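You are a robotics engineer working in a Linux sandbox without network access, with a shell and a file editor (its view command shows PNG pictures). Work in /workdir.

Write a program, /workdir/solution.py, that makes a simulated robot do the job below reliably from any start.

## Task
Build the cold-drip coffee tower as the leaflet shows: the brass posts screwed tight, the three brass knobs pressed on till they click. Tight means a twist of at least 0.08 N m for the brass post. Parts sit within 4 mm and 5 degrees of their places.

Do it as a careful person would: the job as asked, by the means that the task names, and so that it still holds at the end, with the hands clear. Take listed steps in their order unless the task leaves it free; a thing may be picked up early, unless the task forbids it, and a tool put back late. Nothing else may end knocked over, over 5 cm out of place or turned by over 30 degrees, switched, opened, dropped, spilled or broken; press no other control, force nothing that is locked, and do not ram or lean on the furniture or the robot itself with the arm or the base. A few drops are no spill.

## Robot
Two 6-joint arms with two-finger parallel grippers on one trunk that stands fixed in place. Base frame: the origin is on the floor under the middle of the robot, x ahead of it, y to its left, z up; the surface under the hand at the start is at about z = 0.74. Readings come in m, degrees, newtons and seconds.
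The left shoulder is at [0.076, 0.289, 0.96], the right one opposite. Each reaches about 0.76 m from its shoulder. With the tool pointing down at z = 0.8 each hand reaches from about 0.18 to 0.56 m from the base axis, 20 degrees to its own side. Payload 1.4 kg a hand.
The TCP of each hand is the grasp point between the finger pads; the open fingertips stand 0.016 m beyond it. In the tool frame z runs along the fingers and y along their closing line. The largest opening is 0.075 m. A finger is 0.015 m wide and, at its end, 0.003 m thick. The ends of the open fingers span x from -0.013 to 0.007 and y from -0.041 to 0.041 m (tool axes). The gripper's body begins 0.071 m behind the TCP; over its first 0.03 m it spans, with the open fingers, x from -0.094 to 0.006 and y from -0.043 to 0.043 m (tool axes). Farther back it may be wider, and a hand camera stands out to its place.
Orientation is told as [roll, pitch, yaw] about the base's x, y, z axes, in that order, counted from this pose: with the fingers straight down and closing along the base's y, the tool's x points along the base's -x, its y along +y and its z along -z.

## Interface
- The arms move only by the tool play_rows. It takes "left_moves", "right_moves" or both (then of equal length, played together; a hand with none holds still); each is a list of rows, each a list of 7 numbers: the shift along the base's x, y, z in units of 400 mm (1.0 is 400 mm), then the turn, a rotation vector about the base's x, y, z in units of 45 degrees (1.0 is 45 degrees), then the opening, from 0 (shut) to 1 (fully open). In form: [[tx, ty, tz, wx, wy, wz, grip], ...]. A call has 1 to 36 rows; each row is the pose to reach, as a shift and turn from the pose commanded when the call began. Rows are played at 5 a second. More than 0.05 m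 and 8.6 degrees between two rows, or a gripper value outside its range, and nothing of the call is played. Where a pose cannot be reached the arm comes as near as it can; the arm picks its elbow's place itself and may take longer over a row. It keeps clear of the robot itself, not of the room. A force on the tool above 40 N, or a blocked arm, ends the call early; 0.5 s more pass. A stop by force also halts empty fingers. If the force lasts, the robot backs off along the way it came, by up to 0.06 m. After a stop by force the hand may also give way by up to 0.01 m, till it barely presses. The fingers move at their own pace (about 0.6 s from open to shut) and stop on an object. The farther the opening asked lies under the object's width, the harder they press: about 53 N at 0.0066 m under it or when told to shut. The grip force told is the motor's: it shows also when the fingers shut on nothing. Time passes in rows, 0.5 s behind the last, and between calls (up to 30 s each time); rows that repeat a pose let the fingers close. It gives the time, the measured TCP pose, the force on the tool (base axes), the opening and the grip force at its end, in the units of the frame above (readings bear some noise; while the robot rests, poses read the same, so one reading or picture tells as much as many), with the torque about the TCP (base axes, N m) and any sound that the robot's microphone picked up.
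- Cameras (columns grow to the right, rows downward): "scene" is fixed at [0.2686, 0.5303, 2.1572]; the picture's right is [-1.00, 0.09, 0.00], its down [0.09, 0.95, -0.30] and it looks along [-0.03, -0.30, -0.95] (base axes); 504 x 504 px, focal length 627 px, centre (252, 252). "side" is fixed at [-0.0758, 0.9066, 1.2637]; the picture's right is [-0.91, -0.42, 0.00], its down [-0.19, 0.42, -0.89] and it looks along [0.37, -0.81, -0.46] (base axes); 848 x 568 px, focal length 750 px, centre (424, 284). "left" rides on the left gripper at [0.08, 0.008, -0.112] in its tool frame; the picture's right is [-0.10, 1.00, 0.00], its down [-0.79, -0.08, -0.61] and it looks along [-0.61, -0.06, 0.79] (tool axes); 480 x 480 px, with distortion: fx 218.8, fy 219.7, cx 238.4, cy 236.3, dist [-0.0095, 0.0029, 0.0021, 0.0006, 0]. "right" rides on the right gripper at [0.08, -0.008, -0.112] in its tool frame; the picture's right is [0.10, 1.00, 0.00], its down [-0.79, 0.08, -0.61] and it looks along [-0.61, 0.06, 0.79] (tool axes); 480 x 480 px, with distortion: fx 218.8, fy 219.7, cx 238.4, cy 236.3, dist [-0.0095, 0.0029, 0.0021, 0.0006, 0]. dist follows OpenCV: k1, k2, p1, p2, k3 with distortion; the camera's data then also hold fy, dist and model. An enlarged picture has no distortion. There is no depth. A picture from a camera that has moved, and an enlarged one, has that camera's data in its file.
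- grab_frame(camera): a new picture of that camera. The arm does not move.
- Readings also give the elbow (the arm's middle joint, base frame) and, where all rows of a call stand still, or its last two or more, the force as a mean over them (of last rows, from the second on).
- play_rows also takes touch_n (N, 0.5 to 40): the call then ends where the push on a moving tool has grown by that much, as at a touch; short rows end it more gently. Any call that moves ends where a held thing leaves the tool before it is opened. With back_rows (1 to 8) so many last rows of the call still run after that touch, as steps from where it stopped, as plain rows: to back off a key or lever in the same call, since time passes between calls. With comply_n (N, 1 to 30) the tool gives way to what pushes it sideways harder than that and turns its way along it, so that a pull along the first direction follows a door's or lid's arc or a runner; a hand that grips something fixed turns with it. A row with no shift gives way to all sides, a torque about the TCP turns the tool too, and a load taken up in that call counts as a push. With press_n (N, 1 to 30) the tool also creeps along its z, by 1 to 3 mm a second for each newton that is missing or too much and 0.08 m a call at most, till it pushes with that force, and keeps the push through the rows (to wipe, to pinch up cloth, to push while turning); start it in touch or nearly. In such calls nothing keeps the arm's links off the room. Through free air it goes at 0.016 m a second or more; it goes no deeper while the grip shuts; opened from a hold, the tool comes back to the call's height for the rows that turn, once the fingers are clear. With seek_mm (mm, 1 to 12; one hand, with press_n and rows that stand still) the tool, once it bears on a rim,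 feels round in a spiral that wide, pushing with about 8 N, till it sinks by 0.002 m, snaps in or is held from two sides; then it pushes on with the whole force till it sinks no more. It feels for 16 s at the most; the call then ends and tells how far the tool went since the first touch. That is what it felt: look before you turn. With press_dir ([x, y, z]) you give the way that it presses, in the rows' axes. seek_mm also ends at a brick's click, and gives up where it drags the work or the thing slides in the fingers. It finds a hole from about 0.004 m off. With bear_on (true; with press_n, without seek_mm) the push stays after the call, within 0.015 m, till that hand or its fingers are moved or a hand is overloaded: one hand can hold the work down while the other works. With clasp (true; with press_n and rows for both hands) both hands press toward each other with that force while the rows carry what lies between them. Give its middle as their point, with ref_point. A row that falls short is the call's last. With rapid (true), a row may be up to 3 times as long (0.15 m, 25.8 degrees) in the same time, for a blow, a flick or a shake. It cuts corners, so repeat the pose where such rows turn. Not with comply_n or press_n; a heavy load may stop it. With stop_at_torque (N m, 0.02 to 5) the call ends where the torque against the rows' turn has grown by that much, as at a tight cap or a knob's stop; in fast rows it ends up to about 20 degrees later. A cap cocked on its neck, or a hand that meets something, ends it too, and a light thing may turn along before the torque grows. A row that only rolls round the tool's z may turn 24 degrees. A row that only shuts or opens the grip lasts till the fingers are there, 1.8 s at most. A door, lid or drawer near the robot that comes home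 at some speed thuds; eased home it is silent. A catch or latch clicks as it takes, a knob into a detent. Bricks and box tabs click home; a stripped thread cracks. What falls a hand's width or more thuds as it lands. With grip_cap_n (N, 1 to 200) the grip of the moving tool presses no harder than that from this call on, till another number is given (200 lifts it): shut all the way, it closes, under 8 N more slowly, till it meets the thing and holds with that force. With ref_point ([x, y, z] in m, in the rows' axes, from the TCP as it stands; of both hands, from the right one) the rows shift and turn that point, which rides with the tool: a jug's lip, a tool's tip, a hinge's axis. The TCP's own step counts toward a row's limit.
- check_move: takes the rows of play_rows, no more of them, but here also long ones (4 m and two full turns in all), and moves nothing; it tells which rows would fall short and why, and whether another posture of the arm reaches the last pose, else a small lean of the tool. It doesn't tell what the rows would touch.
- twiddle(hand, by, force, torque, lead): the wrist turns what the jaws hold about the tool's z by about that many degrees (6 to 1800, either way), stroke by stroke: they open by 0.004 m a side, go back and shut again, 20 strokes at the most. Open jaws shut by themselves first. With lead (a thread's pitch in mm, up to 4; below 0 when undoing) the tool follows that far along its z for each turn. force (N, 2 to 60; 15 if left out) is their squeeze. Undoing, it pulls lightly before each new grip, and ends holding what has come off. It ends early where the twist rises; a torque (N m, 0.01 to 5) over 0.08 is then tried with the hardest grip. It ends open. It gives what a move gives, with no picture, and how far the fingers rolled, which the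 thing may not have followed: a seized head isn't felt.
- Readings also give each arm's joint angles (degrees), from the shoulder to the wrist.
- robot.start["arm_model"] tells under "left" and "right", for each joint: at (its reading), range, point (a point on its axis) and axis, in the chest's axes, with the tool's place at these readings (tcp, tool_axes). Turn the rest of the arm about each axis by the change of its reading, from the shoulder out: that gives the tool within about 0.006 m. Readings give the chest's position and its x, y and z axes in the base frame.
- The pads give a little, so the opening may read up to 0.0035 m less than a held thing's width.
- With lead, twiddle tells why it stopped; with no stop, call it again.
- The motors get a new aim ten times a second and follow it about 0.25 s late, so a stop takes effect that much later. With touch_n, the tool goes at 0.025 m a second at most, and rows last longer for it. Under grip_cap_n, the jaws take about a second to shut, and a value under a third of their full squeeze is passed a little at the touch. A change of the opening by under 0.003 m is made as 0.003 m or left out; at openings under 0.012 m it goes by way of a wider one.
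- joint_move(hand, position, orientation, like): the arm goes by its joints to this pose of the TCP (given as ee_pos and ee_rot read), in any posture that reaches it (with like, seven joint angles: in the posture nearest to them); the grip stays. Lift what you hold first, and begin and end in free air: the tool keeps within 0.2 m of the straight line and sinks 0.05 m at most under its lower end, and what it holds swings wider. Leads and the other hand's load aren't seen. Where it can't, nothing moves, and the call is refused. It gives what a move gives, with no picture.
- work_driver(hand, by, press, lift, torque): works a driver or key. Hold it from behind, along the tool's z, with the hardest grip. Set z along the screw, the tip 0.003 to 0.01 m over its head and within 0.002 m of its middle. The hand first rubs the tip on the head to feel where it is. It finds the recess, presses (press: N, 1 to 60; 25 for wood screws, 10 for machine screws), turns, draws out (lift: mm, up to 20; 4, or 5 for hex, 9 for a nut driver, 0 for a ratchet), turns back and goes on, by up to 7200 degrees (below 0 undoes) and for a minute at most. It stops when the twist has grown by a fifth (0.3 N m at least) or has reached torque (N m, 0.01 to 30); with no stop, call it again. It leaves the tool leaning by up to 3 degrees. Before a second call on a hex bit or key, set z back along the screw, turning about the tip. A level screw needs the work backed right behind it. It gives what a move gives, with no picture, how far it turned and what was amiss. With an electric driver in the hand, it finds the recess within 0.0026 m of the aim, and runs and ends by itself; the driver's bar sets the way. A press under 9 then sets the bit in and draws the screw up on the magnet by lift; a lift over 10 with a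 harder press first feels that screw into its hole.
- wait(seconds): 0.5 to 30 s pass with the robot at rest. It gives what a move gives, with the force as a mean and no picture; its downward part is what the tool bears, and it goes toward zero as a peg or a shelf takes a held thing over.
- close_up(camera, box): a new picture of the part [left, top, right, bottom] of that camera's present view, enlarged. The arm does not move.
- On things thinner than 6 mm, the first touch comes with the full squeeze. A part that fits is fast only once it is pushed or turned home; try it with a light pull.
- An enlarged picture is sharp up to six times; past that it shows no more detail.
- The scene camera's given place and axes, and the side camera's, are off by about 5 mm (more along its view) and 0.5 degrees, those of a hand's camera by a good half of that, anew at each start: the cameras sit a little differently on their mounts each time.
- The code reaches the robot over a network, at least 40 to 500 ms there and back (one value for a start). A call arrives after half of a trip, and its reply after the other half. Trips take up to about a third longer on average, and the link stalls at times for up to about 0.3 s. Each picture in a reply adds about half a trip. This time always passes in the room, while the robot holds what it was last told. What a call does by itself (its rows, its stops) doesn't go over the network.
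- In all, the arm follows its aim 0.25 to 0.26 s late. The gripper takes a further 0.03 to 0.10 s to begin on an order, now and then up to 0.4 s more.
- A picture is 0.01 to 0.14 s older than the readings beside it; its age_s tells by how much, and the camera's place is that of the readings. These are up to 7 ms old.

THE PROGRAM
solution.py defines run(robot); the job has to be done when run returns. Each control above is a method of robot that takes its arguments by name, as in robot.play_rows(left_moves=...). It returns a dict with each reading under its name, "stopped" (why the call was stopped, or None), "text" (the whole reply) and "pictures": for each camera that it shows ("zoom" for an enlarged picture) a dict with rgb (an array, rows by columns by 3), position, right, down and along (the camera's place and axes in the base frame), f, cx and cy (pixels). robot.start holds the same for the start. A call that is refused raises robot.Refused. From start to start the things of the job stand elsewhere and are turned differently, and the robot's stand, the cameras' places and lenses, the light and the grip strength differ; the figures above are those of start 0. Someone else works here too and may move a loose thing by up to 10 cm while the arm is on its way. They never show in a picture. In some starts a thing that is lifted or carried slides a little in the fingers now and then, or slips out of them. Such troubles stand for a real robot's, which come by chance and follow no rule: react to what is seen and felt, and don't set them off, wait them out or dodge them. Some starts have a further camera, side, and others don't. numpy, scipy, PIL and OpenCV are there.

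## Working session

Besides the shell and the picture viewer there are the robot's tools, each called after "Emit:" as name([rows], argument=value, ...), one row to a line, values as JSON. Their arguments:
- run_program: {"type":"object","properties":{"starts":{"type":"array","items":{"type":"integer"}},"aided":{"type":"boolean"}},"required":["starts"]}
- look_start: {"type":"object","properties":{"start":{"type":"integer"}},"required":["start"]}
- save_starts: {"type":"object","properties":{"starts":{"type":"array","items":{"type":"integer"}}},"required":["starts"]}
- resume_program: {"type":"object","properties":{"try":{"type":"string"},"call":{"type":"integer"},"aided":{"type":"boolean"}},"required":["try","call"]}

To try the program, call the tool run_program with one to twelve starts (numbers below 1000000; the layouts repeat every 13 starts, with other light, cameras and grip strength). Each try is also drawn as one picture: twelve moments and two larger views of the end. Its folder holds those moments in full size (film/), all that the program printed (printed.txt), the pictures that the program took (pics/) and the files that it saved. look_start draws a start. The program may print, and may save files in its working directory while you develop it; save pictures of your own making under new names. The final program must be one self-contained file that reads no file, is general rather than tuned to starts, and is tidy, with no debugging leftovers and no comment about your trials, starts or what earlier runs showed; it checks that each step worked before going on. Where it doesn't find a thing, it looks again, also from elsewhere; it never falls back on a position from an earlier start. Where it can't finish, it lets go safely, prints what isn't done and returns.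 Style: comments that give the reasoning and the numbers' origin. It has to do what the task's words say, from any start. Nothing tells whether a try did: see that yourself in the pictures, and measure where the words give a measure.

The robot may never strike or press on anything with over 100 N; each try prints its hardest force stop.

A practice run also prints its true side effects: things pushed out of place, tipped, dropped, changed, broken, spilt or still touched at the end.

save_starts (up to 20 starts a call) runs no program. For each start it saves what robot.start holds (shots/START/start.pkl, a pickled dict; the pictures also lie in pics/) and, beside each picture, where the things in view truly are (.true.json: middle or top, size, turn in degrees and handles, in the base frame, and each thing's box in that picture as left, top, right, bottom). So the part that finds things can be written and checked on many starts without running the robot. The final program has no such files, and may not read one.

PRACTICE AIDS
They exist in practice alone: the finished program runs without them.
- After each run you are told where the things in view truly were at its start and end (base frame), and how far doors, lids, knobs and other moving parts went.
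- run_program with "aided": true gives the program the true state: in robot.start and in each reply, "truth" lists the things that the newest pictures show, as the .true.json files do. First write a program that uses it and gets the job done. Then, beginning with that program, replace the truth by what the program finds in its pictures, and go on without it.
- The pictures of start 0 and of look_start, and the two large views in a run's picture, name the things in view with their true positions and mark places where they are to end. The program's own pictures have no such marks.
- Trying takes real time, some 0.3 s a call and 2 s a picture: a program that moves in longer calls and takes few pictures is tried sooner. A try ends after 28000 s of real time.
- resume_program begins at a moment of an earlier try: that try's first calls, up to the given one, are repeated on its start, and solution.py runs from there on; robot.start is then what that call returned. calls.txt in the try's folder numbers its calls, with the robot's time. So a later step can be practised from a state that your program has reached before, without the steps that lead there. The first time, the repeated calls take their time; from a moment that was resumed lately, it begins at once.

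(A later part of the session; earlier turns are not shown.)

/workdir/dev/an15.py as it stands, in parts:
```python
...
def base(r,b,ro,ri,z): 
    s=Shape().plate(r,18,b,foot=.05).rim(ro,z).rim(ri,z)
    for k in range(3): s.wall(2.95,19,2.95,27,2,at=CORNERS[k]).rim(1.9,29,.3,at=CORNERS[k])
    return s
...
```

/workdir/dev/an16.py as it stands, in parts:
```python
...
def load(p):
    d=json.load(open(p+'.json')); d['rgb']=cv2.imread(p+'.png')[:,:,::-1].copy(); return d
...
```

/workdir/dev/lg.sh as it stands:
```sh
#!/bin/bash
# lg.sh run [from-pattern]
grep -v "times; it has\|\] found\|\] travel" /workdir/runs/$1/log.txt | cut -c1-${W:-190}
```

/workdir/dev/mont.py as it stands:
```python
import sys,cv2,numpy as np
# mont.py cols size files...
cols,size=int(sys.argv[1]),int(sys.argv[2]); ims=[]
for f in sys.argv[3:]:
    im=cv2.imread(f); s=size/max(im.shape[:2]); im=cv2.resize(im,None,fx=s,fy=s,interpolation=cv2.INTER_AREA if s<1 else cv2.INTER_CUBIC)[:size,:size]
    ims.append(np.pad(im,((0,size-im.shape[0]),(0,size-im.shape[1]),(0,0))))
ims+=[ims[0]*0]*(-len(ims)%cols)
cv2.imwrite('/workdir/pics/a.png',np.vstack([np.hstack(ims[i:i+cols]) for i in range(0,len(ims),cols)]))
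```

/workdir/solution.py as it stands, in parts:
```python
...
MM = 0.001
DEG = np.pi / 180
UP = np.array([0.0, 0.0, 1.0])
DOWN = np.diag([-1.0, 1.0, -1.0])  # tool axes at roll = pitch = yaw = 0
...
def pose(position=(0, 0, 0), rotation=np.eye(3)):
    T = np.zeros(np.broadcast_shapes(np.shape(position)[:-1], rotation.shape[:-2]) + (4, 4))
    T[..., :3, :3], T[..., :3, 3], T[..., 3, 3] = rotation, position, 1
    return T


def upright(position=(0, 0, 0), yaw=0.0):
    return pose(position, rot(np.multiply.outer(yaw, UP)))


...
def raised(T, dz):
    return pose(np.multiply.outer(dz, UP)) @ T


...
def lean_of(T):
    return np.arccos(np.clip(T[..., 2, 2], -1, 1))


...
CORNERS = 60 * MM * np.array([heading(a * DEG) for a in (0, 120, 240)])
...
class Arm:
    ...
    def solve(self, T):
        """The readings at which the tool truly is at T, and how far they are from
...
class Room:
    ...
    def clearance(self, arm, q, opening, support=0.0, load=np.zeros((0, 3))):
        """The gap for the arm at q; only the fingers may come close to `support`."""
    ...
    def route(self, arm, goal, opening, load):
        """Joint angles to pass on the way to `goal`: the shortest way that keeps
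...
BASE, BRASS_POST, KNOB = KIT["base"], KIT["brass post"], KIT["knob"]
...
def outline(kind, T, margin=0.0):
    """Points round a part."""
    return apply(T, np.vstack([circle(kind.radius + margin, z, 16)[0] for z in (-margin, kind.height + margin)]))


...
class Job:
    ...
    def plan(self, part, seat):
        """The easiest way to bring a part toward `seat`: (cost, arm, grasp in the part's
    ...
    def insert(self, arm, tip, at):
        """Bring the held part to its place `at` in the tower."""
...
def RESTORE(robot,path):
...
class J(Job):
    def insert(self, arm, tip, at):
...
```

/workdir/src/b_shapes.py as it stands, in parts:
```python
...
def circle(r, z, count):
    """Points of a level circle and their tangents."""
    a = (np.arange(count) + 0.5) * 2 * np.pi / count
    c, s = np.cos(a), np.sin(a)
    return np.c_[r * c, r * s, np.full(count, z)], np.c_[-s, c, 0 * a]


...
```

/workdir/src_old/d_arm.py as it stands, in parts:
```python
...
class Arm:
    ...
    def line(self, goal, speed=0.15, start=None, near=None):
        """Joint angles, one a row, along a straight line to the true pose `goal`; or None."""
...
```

Emit:
run_program(starts=[1,3,8,10])

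```text
start 1: the program ran to its end; ended at 201 s after 111 calls; force stops 0; side effects: none; picture: runs/015_start1/film.png
truly, at the start (base frame, m): tower base middle [0.403, 0.066, 0.754], turned 22.0 degrees; black post middle [0.394, 0.329, 0.799], turned -96.0 degrees; black post middle [0.389, 0.277, 0.799], turned -96.0 degrees; black post middle [0.384, 0.225, 0.799], turned -96.0 degrees; dark shelf middle [0.614, 0.216, 0.745], turned -69.0 degrees; pale shelf middle [0.636, 0.39, 0.745], turned -84.0 degrees; glass carafe middle [0.646, -0.049, 0.774], turned 85.0 degrees; grounds cup middle [0.553, -0.002, 0.764], turned -71.0 degrees; drip screen middle [0.486, -0.355, 0.75], turned 105.0 degrees; blue water tank middle [0.478, -0.152, 0.779], turned -49.0 degrees; tank lid middle [0.551, -0.264, 0.755], turned 121.0 degrees; brass post middle [0.45, 0.323, 0.81], turned -96.0 degrees; brass knob middle [0.658, -0.201, 0.75], turned 4.0 degrees; brass post middle [0.445, 0.272, 0.81], turned -96.0 degrees; brass knob middle [0.577, -0.073, 0.75], turned 61.0 degrees; brass post middle [0.44, 0.22, 0.81], turned -96.0 degrees
truly, at the end (base frame, m): tower base middle [0.403, 0.066, 0.754], turned 22.0 degrees; black post middle [0.394, 0.329, 0.799], turned -96.0 degrees; black post middle [0.389, 0.277, 0.799], turned -96.0 degrees; black post middle [0.384, 0.225, 0.799], turned -96.0 degrees; dark shelf middle [0.614, 0.216, 0.745], turned -69.0 degrees; pale shelf middle [0.636, 0.39, 0.745], turned -84.0 degrees; glass carafe middle [0.646, -0.049, 0.774], turned 85.0 degrees; grounds cup middle [0.553, -0.002, 0.764], turned -71.0 degrees; drip screen middle [0.486, -0.355, 0.75], turned 105.0 degrees; blue water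 tank middle [0.478, -0.152, 0.779], turned -49.0 degrees; tank lid middle [0.551, -0.264, 0.755], turned 121.0 degrees; brass post middle [0.438, 0.318, 0.81], turned -99.0 degrees; brass knob middle [0.658, -0.201, 0.75], turned 4.0 degrees; brass post middle [0.445, 0.272, 0.81], turned -96.0 degrees; brass knob middle [0.577, -0.073, 0.75], turned 61.0 degrees; brass post middle [0.44, 0.22, 0.81], turned -96.0 degrees
Trouble('the left arm stopped: stopped in row 5 (left hand): the held thing left the tool; the comma

start 3: the program ran to its end; ended at 579 s after 547 calls; force stops 0; side effects: tower low0 is still touched; picture: runs/015_start3/film.png
truly, at the start (base frame, m): tower base middle [0.494, 0.058, 0.754], turned -94.0 degrees; black post middle [0.421, 0.315, 0.799], turned -100.0 degrees; black post middle [0.413, 0.263, 0.799], turned -100.0 degrees; black post middle [0.404, 0.212, 0.799], turned -100.0 degrees; dark shelf middle [0.637, 0.236, 0.745], turned -80.0 degrees; pale shelf middle [0.62, 0.447, 0.745], turned -157.0 degrees; glass carafe middle [0.627, 0.011, 0.774], turned -62.0 degrees; grounds cup middle [0.486, -0.317, 0.764], turned 130.0 degrees; drip screen middle [0.624, -0.161, 0.75], turned 112.0 degrees; blue water tank middle [0.47, -0.182, 0.779], turned 97.0 degrees; tank lid middle [0.37, -0.273, 0.755], turned -81.0 degrees; brass post middle [0.477, 0.305, 0.81], turned -100.0 degrees; brass knob middle [0.498, -0.082, 0.75], turned -56.0 degrees; brass post middle [0.468, 0.254, 0.81], turned -100.0 degrees; brass knob middle [0.355, -0.024, 0.75], turned -52.0 degrees; brass post middle [0.459, 0.203, 0.81], turned -100.0 degrees
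truly, at the end (base frame, m): tower base middle [0.492, 0.06, 0.754], turned -94.0 degrees; black post middle [0.421, 0.315, 0.799], turned -100.0 degrees; black post middle [0.413, 0.263, 0.799], turned -100.0 degrees; black post middle [0.404, 0.212, 0.799], turned -100.0 degrees; dark shelf middle [0.637, 0.236, 0.745], turned -80.0 degrees; pale shelf middle [0.62, 0.447, 0.745], turned -157.0 degrees; glass carafe middle [0.627, 0.011, 0.774], turned -62.0 degrees; grounds cup middle [0.486, -0.317, 0.764], turned 130.0 degrees; drip screen middle [0.624, -0.161, 0.75], turned 112.0 degrees; blue water tank middle [0.47, -0.182, 0.779], turned 97.0 degrees; tank lid middle [0.37, -0.273, 0.755], turned -81.0 degrees; brass post middle [0.535, 0.057, 0.829], turned -105.0 degrees; brass knob middle [0.498, -0.082, 0.75], turned -56.0 degrees; brass post middle [0.468, 0.254, 0.81], turned -100.0 degrees; brass knob middle [0.355, -0.024, 0.75], turned -52.0 degrees; brass post middle [0.459, 0.203, 0.81], turned -100.0 degrees
Trouble('end')

start 8: the program ran to its end; ended at 754 s after 578 calls; force stops 0; side effects: tower low0 is still touched; picture: runs/015_start8/film.png
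truly, at the start (base frame, m): tower base middle [0.481, -0.019, 0.754], turned 4.0 degrees; black post middle [0.413, 0.307, 0.799], turned -81.0 degrees; black post middle [0.421, 0.255, 0.799], turned -81.0 degrees; black post middle [0.43, 0.204, 0.799], turned -81.0 degrees; dark shelf middle [0.609, 0.153, 0.745], turned -69.0 degrees; pale shelf middle [0.617, 0.375, 0.745], turned -116.0 degrees; glass carafe middle [0.652, -0.103, 0.774], turned -76.0 degrees; grounds cup middle [0.419, -0.228, 0.764], turned 70.0 degrees; drip screen middle [0.557, -0.163, 0.75], turned 172.0 degrees; blue water tank middle [0.641, -0.33, 0.779], turned -12.0 degrees; tank lid middle [0.575, -0.238, 0.755], turned -174.0 degrees; brass post middle [0.469, 0.315, 0.81], turned -81.0 degrees; brass knob middle [0.417, 0.133, 0.75], turned 173.0 degrees; brass post middle [0.477, 0.264, 0.81], turned -81.0 degrees; brass knob middle [0.452, -0.141, 0.75], turned -157.0 degrees; brass post middle [0.485, 0.213, 0.81], turned -81.0 degrees
truly, at the end (base frame, m): tower base middle [0.478, -0.019, 0.754], turned 5.0 degrees; black post middle [0.413, 0.307, 0.799], turned -81.0 degrees; black post middle [0.421, 0.255, 0.799], turned -81.0 degrees; black post middle [0.43, 0.204, 0.799], turned -81.0 degrees; dark shelf middle [0.609, 0.153, 0.745], turned -69.0 degrees; pale shelf middle [0.617, 0.375, 0.745], turned -116.0 degrees; glass carafe middle [0.652, -0.103, 0.774], turned -76.0 degrees; grounds cup middle [0.419, -0.228, 0.764], turned 70.0 degrees; drip screen middle [0.557, -0.163, 0.75], turned 172.0 degrees; blue water tank middle [0.641, -0.33, 0.779], turned -12.0 degrees; tank lid middle [0.575, -0.238, 0.755], turned -174.0 degrees; brass post middle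 [0.542, -0.066, 0.826], turned -111.0 degrees; brass knob middle [0.417, 0.133, 0.75], turned 173.0 degrees; brass post middle [0.477, 0.264, 0.81], turned -81.0 degrees; brass knob middle [0.452, -0.141, 0.75], turned -157.0 degrees; brass post middle [0.485, 0.213, 0.81], turned -81.0 degrees
Trouble('end')

start 10: the program ran to its end; ended at 185 s after 109 calls; force stops 0; side effects: tower low0 is still touched; picture: runs/015_start10/film.png
truly, at the start (base frame, m): tower base middle [0.489, 0.122, 0.754], turned -5.0 degrees; black post middle [0.446, 0.414, 0.799], turned -95.0 degrees; black post middle [0.441, 0.362, 0.799], turned -95.0 degrees; black post middle [0.436, 0.311, 0.799], turned -95.0 degrees; dark shelf middle [0.673, 0.218, 0.745], turned -153.0 degrees; pale shelf middle [0.659, 0.444, 0.745], turned 66.0 degrees; glass carafe middle [0.657, -0.07, 0.774], turned -90.0 degrees; grounds cup middle [0.613, 0.07, 0.764], turned 175.0 degrees; drip screen middle [0.463, -0.091, 0.75], turned 166.0 degrees; blue water tank middle [0.464, -0.283, 0.779], turned -40.0 degrees; tank lid middle [0.562, -0.137, 0.755], turned 156.0 degrees; brass post middle [0.502, 0.409, 0.81], turned -95.0 degrees; brass knob middle [0.554, -0.244, 0.75], turned 20.0 degrees; brass post middle [0.497, 0.357, 0.81], turned -95.0 degrees; brass knob middle [0.468, -0.2, 0.75], turned -42.0 degrees; brass post middle [0.492, 0.305, 0.81], turned -95.0 degrees
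truly, at the end (base frame, m): tower base middle [0.489, 0.122, 0.754], turned -5.0 degrees; black post middle [0.446, 0.414, 0.799], turned -95.0 degrees; black post middle [0.441, 0.362, 0.799], turned -95.0 degrees; black post middle [0.436, 0.311, 0.799], turned -95.0 degrees; dark shelf middle [0.673, 0.218, 0.745], turned -153.0 degrees; pale shelf middle [0.659, 0.444, 0.745], turned 66.0 degrees; glass carafe middle [0.657, -0.07, 0.774], turned -90.0 degrees; grounds cup middle [0.613, 0.07, 0.764], turned 175.0 degrees; drip screen middle [0.463, -0.091, 0.75], turned 166.0 degrees; blue water tank middle [0.464, -0.283, 0.779], turned -40.0 degrees; tank lid middle [0.562, -0.137, 0.755], turned 156.0 degrees; brass post middle [0.505, 0.41, 0.874], turned -94.0 degrees; brass knob middle [0.554, -0.244, 0.75], turned 20.0 degrees; brass post middle [0.497, 0.357, 0.81], turned -95.0 degrees; brass knob middle [0.468, -0.2, 0.75], turned -42.0 degrees; brass post middle [0.492, 0.305, 0.81], turned -95.0 degrees
Trouble('the left hand has no clear way to [0.43 0.08 0.9 ]')
```

```bash
cd /workdir; dev/lg.sh 015_start1 | tail -n +3 | grep -v '^  ' | head -20; grep travel runs/015_start1/log.txt | tail -2; tail -4 runs/015_start1/calls.txt | cut -c1-400; grep -v "found\|^  " runs/015_start10/log.txt | tail -9
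cat > dev/an21.py <<'E'
import pickle,numpy as np,cv2,sys
im=np.full((800,1200,3),255,np.uint8); k=0
for r in sys.argv[1:]:
    for d in pickle.load(open(f'/workdir/runs/{r}/cap.pkl','rb')):
        t=d['tries']*1e3; o=np.array([200+400*(k%3),200+400*(k//3)]); k+=1
        cv2.line(im,(o[0]-180,o[1]),(o[0]+180,o[1]),(200,200,200)); cv2.line(im,(o[0],o[1]-180),(o[0],o[1]+180),(200,200,200)); cv2.circle(im,tuple(o.tolist()),80,(200,200,200))
        for b,l,m,e in t:
            p=tuple((o+l[:2]*40).astype(int).tolist()); cv2.circle(im,p,5,(0,160,0) if e[2]<6.5 else (0,0,255),-1); cv2.putText(im,'%.0f/%.0f'%(m[2],e[2]),p,0,.35,(0,0,0))
            if e[2]<6.5: cv2.circle(im,tuple((o+e[:2]*40).astype(int).tolist()),3,(255,0,0),-1)
        cv2.putText(im,r+d['side'],tuple((o-180).tolist()),0,.5,(0,0,0))
cv2.imwrite('/workdir/pics/a.png',im)
E
python3 dev/an21.py 015_start3 015_start8
```

```text
[104 168] ==== checkpoint 01
[104 168] PICK brass post left cost 0.23 tilt 23 tip 66 [454.56 320.26 754.  ]
[106 192] locate brass post 0.73 158 [-0.56 -1.02 -0.76  0.2   0.02  0.  ]
[108 194]   settle 0.9049160289967421
[109 196]   gripped F [-0.2  0.7  0.5] M [-0.04 -0.1   0.02] w 14.0 g 57
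[110 198]   lifted F [ 1.1  0.2 -2.5] M [-0.02 -0.05  0.03] w 14.0 g 57
[111 201] !! STOPPED play_rows stopped in row 5 (left hand): the held thing left the tool; the commanded pose is now the measured one
[111 201] !! KEY stopped in row 5 (left hand) the held thing left the tool; the commanded pose is now the measured one
[111 201] Traceback (most recent call last):
<run_path>.Trouble: the left arm stopped: stopped in row 5 (left hand): the held thing left the tool; the commanded pose is now the measured one

    self.travel(arm, raised(self.base @ seat @ inv(H), self.approach(kind, tip)))
  File "solution.py", line 1122, in travel
108 194.5 s play_rows
109 195.9 s play_rows
110 197.9 s play_rows
111 200.9 s play_rows
[101 153] travel left [493.45 409.87 897.19] gap 30.0 slack 61.53398463017169
[103 177] locate brass post 0.73 162 [-1.48  2.93 -0.64  0.56  0.11  0.  ]
[107 181]   settle 0.7811472494323857
[108 183]   gripped F [-1.4 -1.1 -0.1] M [ 0.05 -0.04  0.04] w 13.9 g 51
[109 185]   lifted F [-0.9 -0.2 -3.6] M [ 0.01 -0.1   0.04] w 13.9 g 51
[109 185] travel left [425.63  78.3  902.14] gap -40.89672388200816 slack 21.415839053056093
[109 185] Traceback (most recent call last):
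<run_path>.Trouble: the left hand has no clear way to [0.43 0.08 0.9 ]
```

View /workdir/pics/a.png

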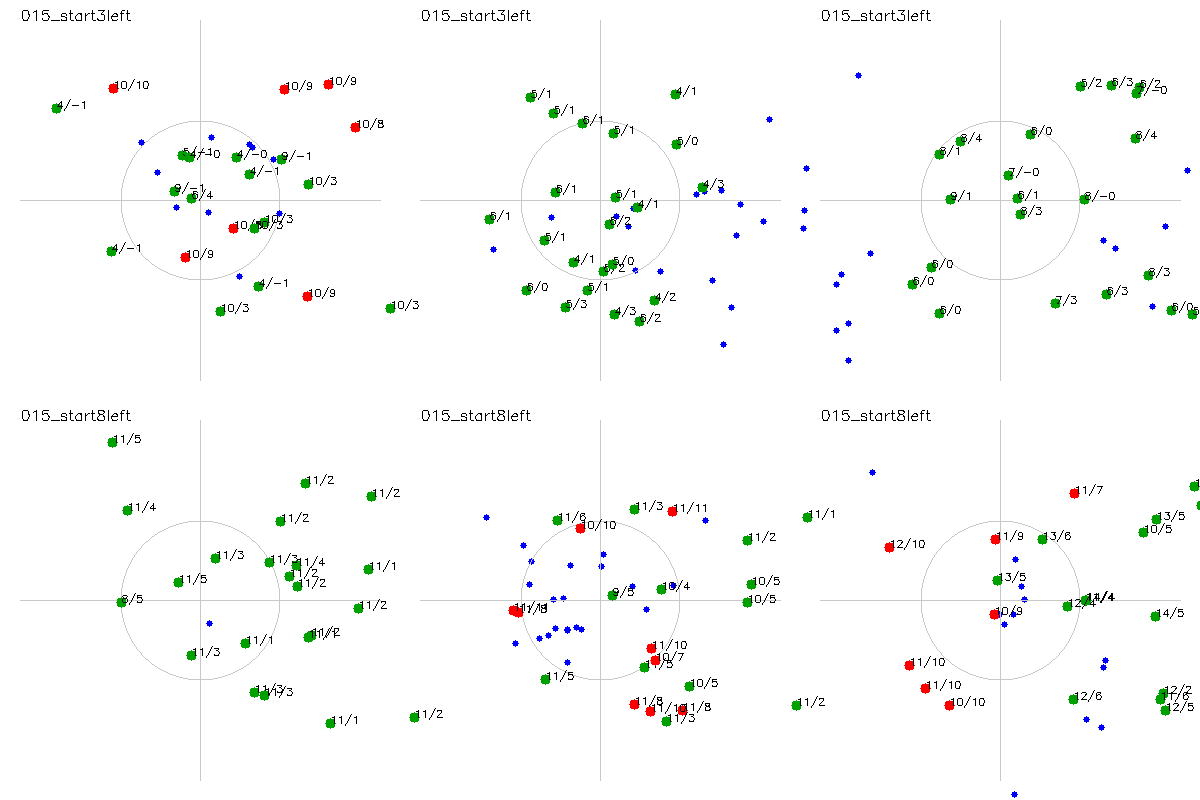

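```bash
cd /workdir; W=130 dev/lg.sh 015_start3 | sed -n '9,64p'; W=130 dev/lg.sh 015_start8 | sed -n '9,62p'
```

```text
[114 186]   held brass post 0.77 127 [ 0.32 -0.33  0.15  0.18  0.08 -0.  ]
[114 186]   tower 0.78 271 [ 1.12  0.34 -0.85  0.01 -0.18  0.06]
[115 186]   held brass post 0.78 128 [ 0.15 -0.04 -0.07  0.04  0.06 -0.  ]
[115 186]   tower 0.77 271 [-0.26 -0.15 -0.1  -0.01 -0.11  0.07]
[122 190]   try 0 land [-0.21 -0.03 10.  ] dip [ 0.15 -0.05  5.5 ] end [1.99 0.34 3.77] [ 3.1 -0.9  3.3]
[129 197]   try 1 land [-2.16 -2.78 10.  ] dip [-0.25 -2.91 10.17] end [ 8.37 -2.51  9.63] [-1.7  1.9  7. ]
[133 201]   try 2 land [ 2.69  2.4  10.  ] dip [3.62 2.47 9.84] end [10.05  1.09  9.41] [-1.2  0.   6.9]
[140 207]   try 3 land [-0.36  1.43 10.  ] dip [ 0.33  1.43 10.11] end [9.82 1.24 9.2 ] [ 0.1 -0.8  5.9]
[145 212]   try 4 land [ 0.51  2.8  10.  ] dip [ 1.37  2.81 10.14] end [7.33 1.24 3.14] [ 3.2 -2.1  3.5]
[152 218]   try 5 land [ 3.21 -2.89 10.  ] dip [ 4.77 -2.87  9.76] end [15.5  -2.01  8.77] [0.8 0.4 5.2]
[157 223]   try 6 land [ 2.11 -2.77 10.  ] dip [ 3.92 -2.73  9.86] end [14.06 -2.13  8.94] [ 2.  -0.3  6.9]
[164 229]   try 7 land [ 3.89 -1.82 10.  ] dip [ 5.88 -1.93  9.83] end [16.31 -2.47  8.5 ] [-0.9  0.   4.5]
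[171 235]   try 8 land [ 1.61  0.57 10.  ] dip [2.11 0.56 9.94] end [8.79 0.43 2.97] [-0.1 -0.4  5.3]
[176 240]   try 9 land [-0.64 -0.2  10.  ] dip [-0.67 -0.21  8.82] end [-1.07 -0.68 -0.78] [ 3.6 -1.1  3.4]
[182 246]   try 10 land [-3.6  -2.28 10.  ] dip [-5.1  -2.32  4.06] end [-1.47 -1.44 -0.59] [ 3.9 -1.6  1.3]
[187 251]   try 11 land [ 0.84  0.71 10.  ] dip [1.9  0.71 9.71] end [9.74 0.37 8.28] [-0.6 -0.3  2.2]
[194 257]   try 12 land [ 2.71 -0.4  10.  ] dip [ 4.05 -0.53  9.79] end [10.42  0.41  3.43] [ 0.  -0.3  1.8]
[201 263]   try 13 land [ 4.77  2.71 10.  ] dip [4.89 3.07 9.65] end [10.88  1.76  3.15] [-0.2 -1.   1.4]
[208 270]   try 14 land [ 1.37  0.71 10.  ] dip [2.5  0.71 9.55] end [10.72  0.65  3.25] [1.6 0.  3.1]
[214 275]   try 15 land [ 1.24 -0.64 10.  ] dip [-1.16 -0.69  4.31] end [ 0.22  0.32 -0.66] [ 4.1 -1.7  1.8]
[221 281]   try 16 land [-2.2   1.28 10.  ] dip [-3.86  1.24  4.37] end [-0.58  0.18 -0.56] [ 5.1 -2.5 -1.7]
[226 286]   try 17 land [-0.43 -1.11 10.  ] dip [-1.06 -0.99  4.7 ] end [ 0.28 -1.57 -0.74] [ 3.7 -0.8 -0.1]
[233 292]   try 18 land [ 1.47  2.17 10.  ] dip [0.11 2.36 4.14] end [ 0.98  1.91 -0.65] [ 3.4 -2.8  2.2]
[239 298]   try 19 land [ 2.03 -1.02 10.  ] dip [ 2.26 -1.02  8.75] end [ 1.32 -1.32 -1.31] [1.2 1.4 4.3]
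[244 303]   try 20 land [-0.25 -1.07 10.  ] dip [-2.51 -1.12  3.73] end [ 1.23 -1.38 -0.47] [ 5.9 -2.5 -1.1]
[251 309]   try 21 land [ 0.92 -1.05 10.  ] dip [-1.29 -0.76  4.2 ] end [ 1.85 -1.   -0.28] [-0.1 -0.1  0.6]
[253 311]   held brass post 0.48 105 [ 0.97 -0.19  1.5   0.18  0.24 -0.  ]
[253 311]   tower 0.74 271 [ 2.49  0.59  0.52 -0.04 -0.04 -0.05]
[256 316]   held brass post 0.62 126 [ 0.63 -0.33 -0.43  0.03  0.21  0.  ]
[256 316]   tower 0.78 315 [-1.05  0.27 -0.02  0.07  0.05 -0.04]
[257 316]   held brass post 0.63 126 [ 0.19 -0.08 -0.14  0.09  0.17  0.  ]
[257 316]   tower 0.78 315 [-0.05 -0.02 -0.08  0.07  0.07  0.01]
[265 321]   try 0 land [ 0.38 -0.07 10.  ] dip [-0.98 -0.11  5.5 ] end [3.52 0.11 1.23] [ 4.  -4.  -0.5]
[272 328]   try 1 land [ 0.25  0.61 10.  ] dip [0.43 0.61 6.26] end [5.11 0.27 1.59] [1.2 0.1 0.6]
[279 334]   try 2 land [-1.85  2.25 10.  ] dip [-2.44  2.37  6.06] end [1.51 1.78 0.3 ] [ 0.8 -1.6  1.2]
[283 338]   try 3 land [ 1.92 -1.38 10.  ] dip [ 2.72 -1.38  4.66] end [ 5.15 -0.78  0.34] [-3.9  4.  -0.3]
[290 344]   try 4 land [ 1.88 -2.63 10.  ] dip [ 0.61 -2.66  4.01] end [ 6.47 -3.12  1.23] [ 6.1 -3.1 -1. ]
[297 351]   try 5 land [-0.45 -1.92 10.  ] dip [-0.47 -1.94  6.39] end [ 4.23 -2.01  0.53] [-0.1 -0.1  1.4]
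[303 356]   try 6 land [ 0.08  1.78 10.  ] dip [-0.13  1.76  6.04] end [5.09 0.7  2.19] [ 3.  -2.1  1.5]
[310 363]   try 7 land [-1.74 -2.56 10.  ] dip [-2.6  -2.59  4.88] end [ 3.03 -0.25  0.87] [ 4.6 -3.   0.3]
[316 368]   try 8 land [ 0.34 -1.66 10.  ] dip [-0.72 -1.51  5.15] end [4.08 0.54 0.63] [ 2.4 -1.   0.3]
[322 374]   try 9 land [-2.77  0.5  10.  ] dip [-3.5   0.48  6.  ] end [0.83 0.22 0.93] [ 4.8 -3.2 -2.4]
[328 379]   try 10 land [-1.38  1.01 10.  ] dip [-2.59  0.99  4.81] end [ 2.41 -0.14  1.18] [ 4.  -2.5 -1.9]
[334 385]   try 11 land [-0.87  2.69 10.  ] dip [-1.37  2.67  4.74] end [6.2  3.08 2.88] [ 2.4 -1.8  0.1]
[340 390]   try 12 land [-1.15 -2.17 10.  ] dip [-2.28 -2.08  4.53] end [ 2.6  -0.21  0.73] [ 5.1 -1.5 -0.6]
[346 396]   try 13 land [-0.3   2.27 10.  ] dip [-1.61  2.37  4.91] end [3.1  3.62 0.98] [ 4.7 -4.4  0.6]
[351 401]   try 14 land [ 0.37  2.86 10.  ] dip [-0.79  2.83  4.36] end [5.9  3.27 2.78] [ 2.4 -0.6  2.7]
[357 406]   try 15 land [-1.11 -0.19 10.  ] dip [-1.19  0.06  5.72] end [3.4  0.88 0.88] [1.4 0.3 1.4]
[364 412]   try 16 land [ 0.99  3.04 10.  ] dip [0.4  3.02 6.28] end [6.2  4.   1.61] [-0.5  0.   1.6]
[370 418]   try 17 land [ 2.55 -0.31 10.  ] dip [ 2.51 -0.19  3.75] end [6.75 1.35 2.68] [ 1.5 -1.1 -0.2]
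[377 424]   try 18 land [ 0.94  0.19 10.  ] dip [-0.6  -0.    4.06] end [5.92 2.12 0.79] [ 5.5 -3.6 -0.7]
[384 430]   try 19 land [ 0.32  1.6  10.  ] dip [-1.29  1.55  4.92] end [2.82 2.01 0.41] [ 4.7 -3.8  2.5]
[390 436]   try 20 land [-0.66  1.55 10.  ] dip [-2.09  1.75  4.39] end [3.29 2.69 1.04] [ 2.8 -3.2 -0.7]
[395 440]   try 21 land [ 1.37  2.5  10.  ] dip [-0.06  2.46  3.87] end [6.04 1.87 2.12] [ 4.  -2.8 -0.6]
[397 441]   held brass post 0.63 124 [ 0.13 -0.05  0.12  0.08  0.29  0.  ]
[397 441]   tower 0.77 313 [-0.5  -0.27  1.25  0.07  0.19  0.08]
[114 226]   held brass post 0.76 109 [ 0.81 -0.49  0.53 -0.33  0.18 -0.  ]
[114 226]   tower 0.79 317 [ 0.08  0.45 -0.93 -0.01 -0.06  0.12]
[115 226]   held brass post 0.75 110 [-0.02 -0.04 -0.01  0.    0.08  0.  ]
[115 226]   tower 0.8 317 [-0.07 -0.02 -1.02  0.   -0.05 -0.01]
[124 235]   try 0 land [-1.97  0.05 10.  ] dip [-0.91  0.1   7.67] end [0.23 0.6  4.59] [2.4 0.  4.5]
[128 240]   try 1 land [-2.2  -3.94 10.  ] dip [-0.06 -3.69 11.05] end [ 7.16 -2.07  4.65] [ 2.  -0.9  0.6]
[135 248]   try 2 land [ 3.26  3.08 10.  ] dip [ 4.97  2.98 11.37] end [8.7  0.9  0.62] [-3.8  2.4  1.1]
[140 254]   try 3 land [ 1.14  1.09 10.  ] dip [ 3.29  1.35 11.04] end [8.49 0.97 0.83] [ 0.9 -0.5  0.2]
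[145 260]   try 4 land [ 1.36  2.31 10.  ] dip [ 3.46  2.4  10.98] end [7.89 1.1  3.  ] [ 0.4 -0.5  1.5]
[152 268]   try 5 land [ 2.63 -2.92 10.  ] dip [ 4.81 -2.82 11.27] end [10.08 -1.14  1.66] [1.4 0.4 0.8]
[159 276]   try 6 land [ 4.29 -2.58 10.  ] dip [ 6.53 -2.5  11.17] end [11.85 -0.37  2.35] [0.6 0.  1.9]
[165 283]   try 7 land [ 2.   -1.96 10.  ] dip [ 3.88 -1.88 11.16] end [ 8.29 -0.97  1.85] [ 0.5 -0.7  1.3]
[172 291]   try 8 land [ 3.97  0.22 10.  ] dip [ 6.13  0.31 11.26] end [10.81 -0.33  2.1 ] [ 1.2 -0.4  3.5]
[178 298]   try 9 land [-0.53 -0.44 10.  ] dip [ 1.31 -0.22 10.99] end [ 8.23 -0.39  4.79] [ 1.3 -1.7  1.3]
[185 306]   try 10 land [-1.82 -2.23 10.  ] dip [ 0.85 -2.11 11.19] end [ 8.08 -1.36  4.38] [ 1.3 -0.8  0.2]
[192 314]   try 11 land [ 2.8   0.88 10.  ] dip [ 4.08  1.09 10.93] end [9.19 1.56 1.91] [-4.5  1.1 -1.3]
[199 322]   try 12 land [ 2.24 -0.59 10.  ] dip [ 4.59 -0.47 10.86] end [9.2  0.75 2.14] [0.5 0.1 1.6]
[206 330]   try 13 land [ 5.36  2.93 10.  ] dip [ 6.82  2.98 11.11] end [11.17  0.24  1.67] [-0.6  0.9  0.7]
[213 338]   try 14 land [ 2.71  0.94 10.  ] dip [ 5.08  1.05 11.18] end [9.18 0.73 1.42] [ 3.4 -1.5 -0.3]
[220 346]   try 15 land [ 2.43 -0.34 10.  ] dip [ 4.32 -0.27 11.06] end [9.53 0.73 2.21] [ 3.6 -2.1  0.1]
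[227 354]   try 16 land [-0.22  1.38 10.  ] dip [ 2.52  1.49 10.99] end [8.88 0.71 2.92] [ 1.  -0.4  0.5]
[234 362]   try 17 land [ 0.39 -1.05 10.  ] dip [ 2.06 -0.98 10.94] end [ 9.09 -0.05  3.43] [ 1.2 -1.4  1. ]
[241 370]   try 18 land [ 1.61  2.38 10.  ] dip [ 3.46  2.46 11.08] end [9.41 0.68 2.74] [-0.7 -0.2  1.7]
[248 378]   try 19 land [ 4.21 -0.77 10.  ] dip [ 6.67 -0.67 10.92] end [10.04 -0.84  0.59] [-0.4  1.2  0.7]
[255 386]   try 20 land [ 2.42 -0.86 10.  ] dip [ 3.71 -0.8  10.95] end [ 9.26 -0.87  3.55] [0.1 0.  1.6]
[262 394]   try 21 land [ 1.73 -0.95 10.  ] dip [ 2.87 -0.9  10.87] end [ 8.83 -0.02  2.6 ] [ 1.3 -2.2  0.2]
[264 395]   held brass post 0.76 109 [-2.04  0.71  0.52  0.41  0.52 -0.  ]
[264 395]   tower 0.77 317 [ 2.24  0.44 -0.36 -0.03  0.02  0.27]
[267 401]   held brass post 0.8 127 [ 0.42  0.12 -0.3   0.1   0.46 -0.  ]
[267 401]   tower 0.8 312 [-0.18  0.31  0.19  0.04  0.1  -0.2 ]
[268 401]   held brass post 0.8 127 [ 0.04 -0.01 -0.11  0.04  0.32  0.  ]
[268 401]   tower 0.8 312 [ 0.03  0.03 -0.01  0.06  0.08  0.02]
[277 411]   try 0 land [ 0.31 -0.1  10.  ] dip [0.5  0.05 8.59] end [ 2.64 -1.98  5.05] [ 4.4 -4.5  4.7]
[282 417]   try 1 land [-2.03  0.32 10.  ] dip [ 0.28  0.59 11.19] end [9.77 0.88 8.27] [0.  1.3 0.7]
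[289 425]   try 2 land [-1.35  1.99 10.  ] dip [ 1.13  2.09 11.15] end [10.11  0.61  5.46] [ 0.3 -0.1  0.9]
[296 432]   try 3 land [ 3.68 -1.49 10.  ] dip [ 5.43 -1.41 10.89] end [10.61 -0.01  2.3 ] [0.5 0.4 1.8]
[303 440]   try 4 land [ 5.18 -2.06 10.  ] dip [ 7.68 -1.96 11.04] end [10.4  -1.    0.66] [-1.9  1.8  0.6]
[309 448]   try 5 land [-1.06 -2.   10.  ] dip [ 1.4  -1.9  11.08] end [9.98 0.35 5.79] [0.4 0.1 1.8]
[316 455]   try 6 land [ 1.12  1.68 10.  ] dip [ 2.55  1.57 11.22] end [10.33  0.36  4.85] [ 3.5 -3.   0.8]
[323 463]   try 7 land [ 0.85 -2.26 10.  ] dip [ 3.46 -2.15 10.99] end [10.53 -0.34  3.  ] [ 3.8 -3.   0. ]
[330 472]   try 8 land [-0.49 -1.79 10.  ] dip [ 1.23 -1.72 10.31] end [ 5.26 -1.31  9.87] [-0.3  0.5  6.3]
[335 477]   try 9 land [-2.16  0.25 10.  ] dip [ 0.28  0.36 11.26] end [10.75  0.08 10.63] [ 0.8 -1.   3.4]
[342 485]   try 10 land [ 1.29  1.22 10.  ] dip [ 3.37  1.3  11.02] end [12.34  1.77 10.48] [-5.5  3.5  1.9]
[349 493]   try 11 land [ 0.86  2.61 10.  ] dip [ 4.38  2.78 10.86] end [13.61  3.25  7.82] [-0.2  0.3  1. ]
[356 501]   try 12 land [ 1.82 -2.22 10.  ] dip [ 3.95 -2.12 10.97] end [14.24 -0.26 10.61] [ 1.2 -0.2  4. ]
[363 509]   try 13 land [ 2.07  2.77 10.  ] dip [ 4.6   2.72 10.96] end [14.13  3.11  7.72] [ 0.5 -2.1  0.3]
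[370 517]   try 14 land [ 1.26  2.79 10.  ] dip [ 2.9   2.86 11.02] end [12.39  2.48 10.46] [ 1.6 -3.2  3.9]
[377 525]   try 15 land [ 1.54 -0.25 10.  ] dip [ 4.77 -0.11  9.77] end [ 6.81 -3.18  3.53] [-5.  5.  3.]
[384 533]   try 16 land [ 1.67  3.03 10.  ] dip [ 4.91  3.15 10.81] end [10.37  4.87  3.17] [-1.5  0.3  0.1]
[391 541]   try 17 land [ 3.79 -0.39 10.  ] dip [ 5.92 -0.12 10.48] end [12.64  1.5   5.1 ] [-1.3  2.1  1. ]
[398 549]   try 18 land [ 3.69  0.06 10.  ] dip [ 5.66  0.23 10.43] end [12.58  1.68  4.79] [1.2 0.5 1.6]
[405 557]   try 19 land [ 2.23  2.15 10.  ] dip [ 5.41  2.29 10.07] end [12.17  2.99  5.37] [-0.2 -1.7  1.2]
[412 565]   try 20 land [ 1.39  1.51 10.  ] dip [ 3.01  1.58 10.29] end [12.53  2.3   7.17] [ 0.3 -0.5  1.8]
[419 573]   try 21 land [ 4.9   2.64 10.  ] dip [ 7.27  2.76 10.55] end [12.55  3.18  2.28] [-5.   3.5 -0.7]
```

```bash
cd /workdir; grep "travel" runs/015_start1/log.txt | tail -2;  grep "\] travel" runs/015_start1/log.txt | tail -2; ls runs/015_start1 runs/015_start1/film; cat > dev/an22.py <<'E'
import sys; sys.path.insert(0,'/workdir')
from solution import *
import glob
job=RESTORE(None,glob.glob('/workdir/runs/015_start10/ck01*')[0])
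at=CORNERS[0]+18*MM*UP
parts=[p for p in job.loose if p.kind is BRASS_POST]
part=max(parts,key=lambda p:p.T[1,3])
cost,arm,grasp,tip,spot=job.plan(part,job.base@pose(at)); print(cost,lean_of(grasp@pose(rotation=DOWN))/DEG)
room=job.room(arm,part); load=outline(part.kind,inv(grasp))
for dz in (0.061,.09,.12,.16,.21):
    q,s=arm.solve(raised(part.T@grasp,dz)); print(dz,s/DEG,room.clearance(arm,q,.014),room.clearance(arm,q,.014,load=load))
q,s=arm.solve(raised(part.T@grasp,.061)); arm.q=q
for yaw in (0,40,80,-40,-80):
  for c in CORNERS:
    seat=job.base@upright(c+18*MM*UP,yaw*DEG); g,s=arm.solve(raised(seat@grasp,.061))
    if s>0: print(yaw,(seat@grasp)[:3,3],s/DEG,room.clearance(arm,g,.014,load=load),room.route(arm,g,.014,load)[1])
cv2.imwrite('/workdir/pics/a.png',np.uint8(np.clip((room.heights-.74)*900,0,255))[::-1,::-1])
E
python3 dev/an22.py
```

```text
    self.travel(arm, raised(self.base @ seat @ inv(H), self.approach(kind, tip)))
  File "solution.py", line 1122, in travel
[104 168] travel left [449.66 320.26 898.8 ] gap 30.0 slack 51.97430694311334
[110 198] travel left [387.67 105.63 903.98] gap 30.0 slack 51.5293451444654
runs/015_start1:
calls.txt
cams.pkl
ck01_104.pkl
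dbg
film
film.png
first.pkl
log.txt
pics
printed.txt
solution.py

runs/015_start1/film:
00_0s.png
01_19s.png
02_40s.png
03_50s.png
04_63s.png
05_78s.png
06_89s.png
07_104s.png
08_130s.png
09_150s.png
10_168s.png
11_201s.png
inf 22.500000000000004
0.061 19.55853636929903 0.022 0.022
0.09 17.458933021946425 0.03 0.03
0.12 11.007803862250604 0.03 0.03
0.16 1.221448001202454 0.03 0.03
0.21 -17.336724290085176 0.03 0.03
0 [0.43 0.08 0.83] 7.646917596924307 0.004 0.0
40 [0.49 0.17 0.83] 15.232949361145192 -0.210999400138556 0.03
40 [0.43 0.08 0.83] 8.1038657880867 0.004 -0.03527252901645073
```

View /workdir/runs/015_start1/film.png

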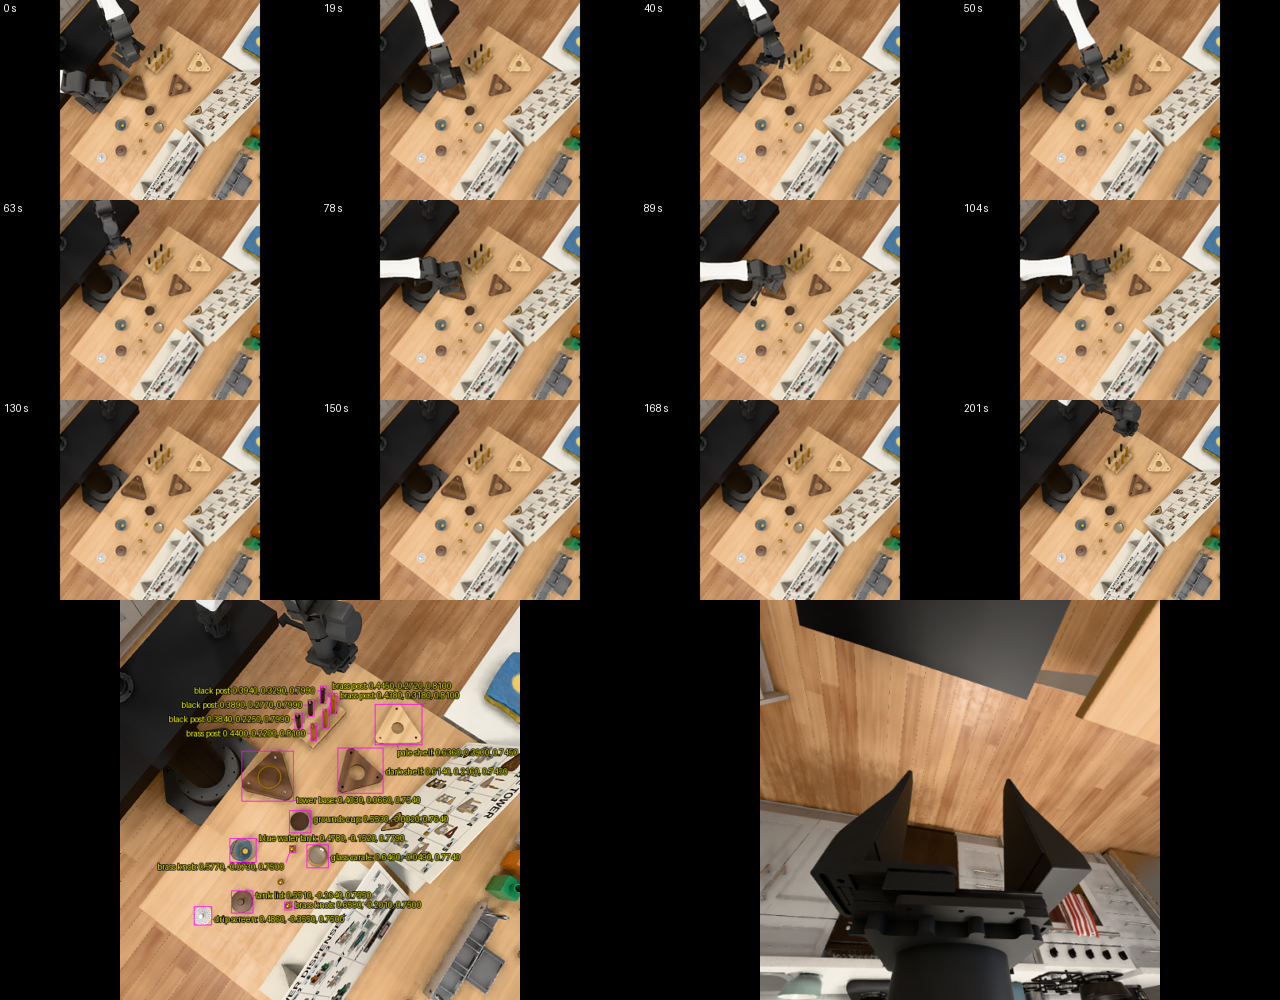

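View /workdir/pics/a.png

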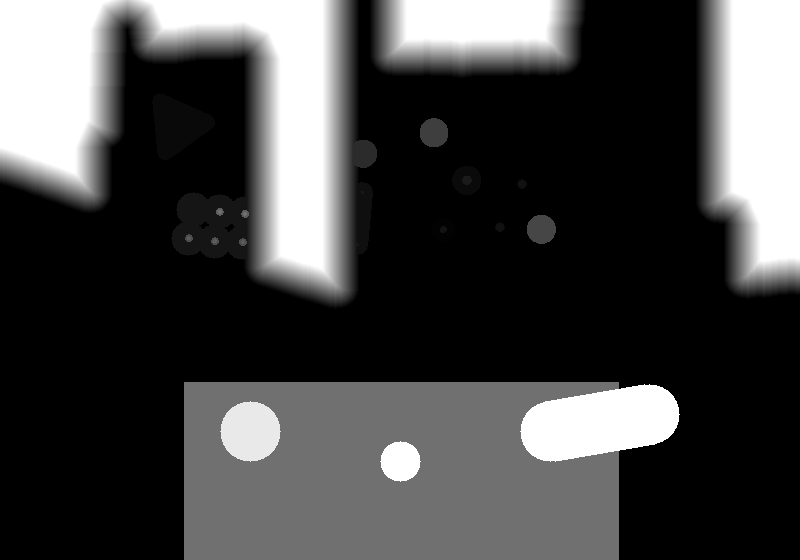

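```bash
cd /workdir; ls runs/015_start10/film; python3 dev/mont.py 2 600 runs/015_start10/film/00_0s.png runs/015_start10/film/10*
```

```text
00_0s.png
01_19s.png
02_34s.png
03_49s.png
04_62s.png
05_78s.png
06_83s.png
07_99s.png
08_117s.png
09_136s.png
10_153s.png
11_185s.png
```

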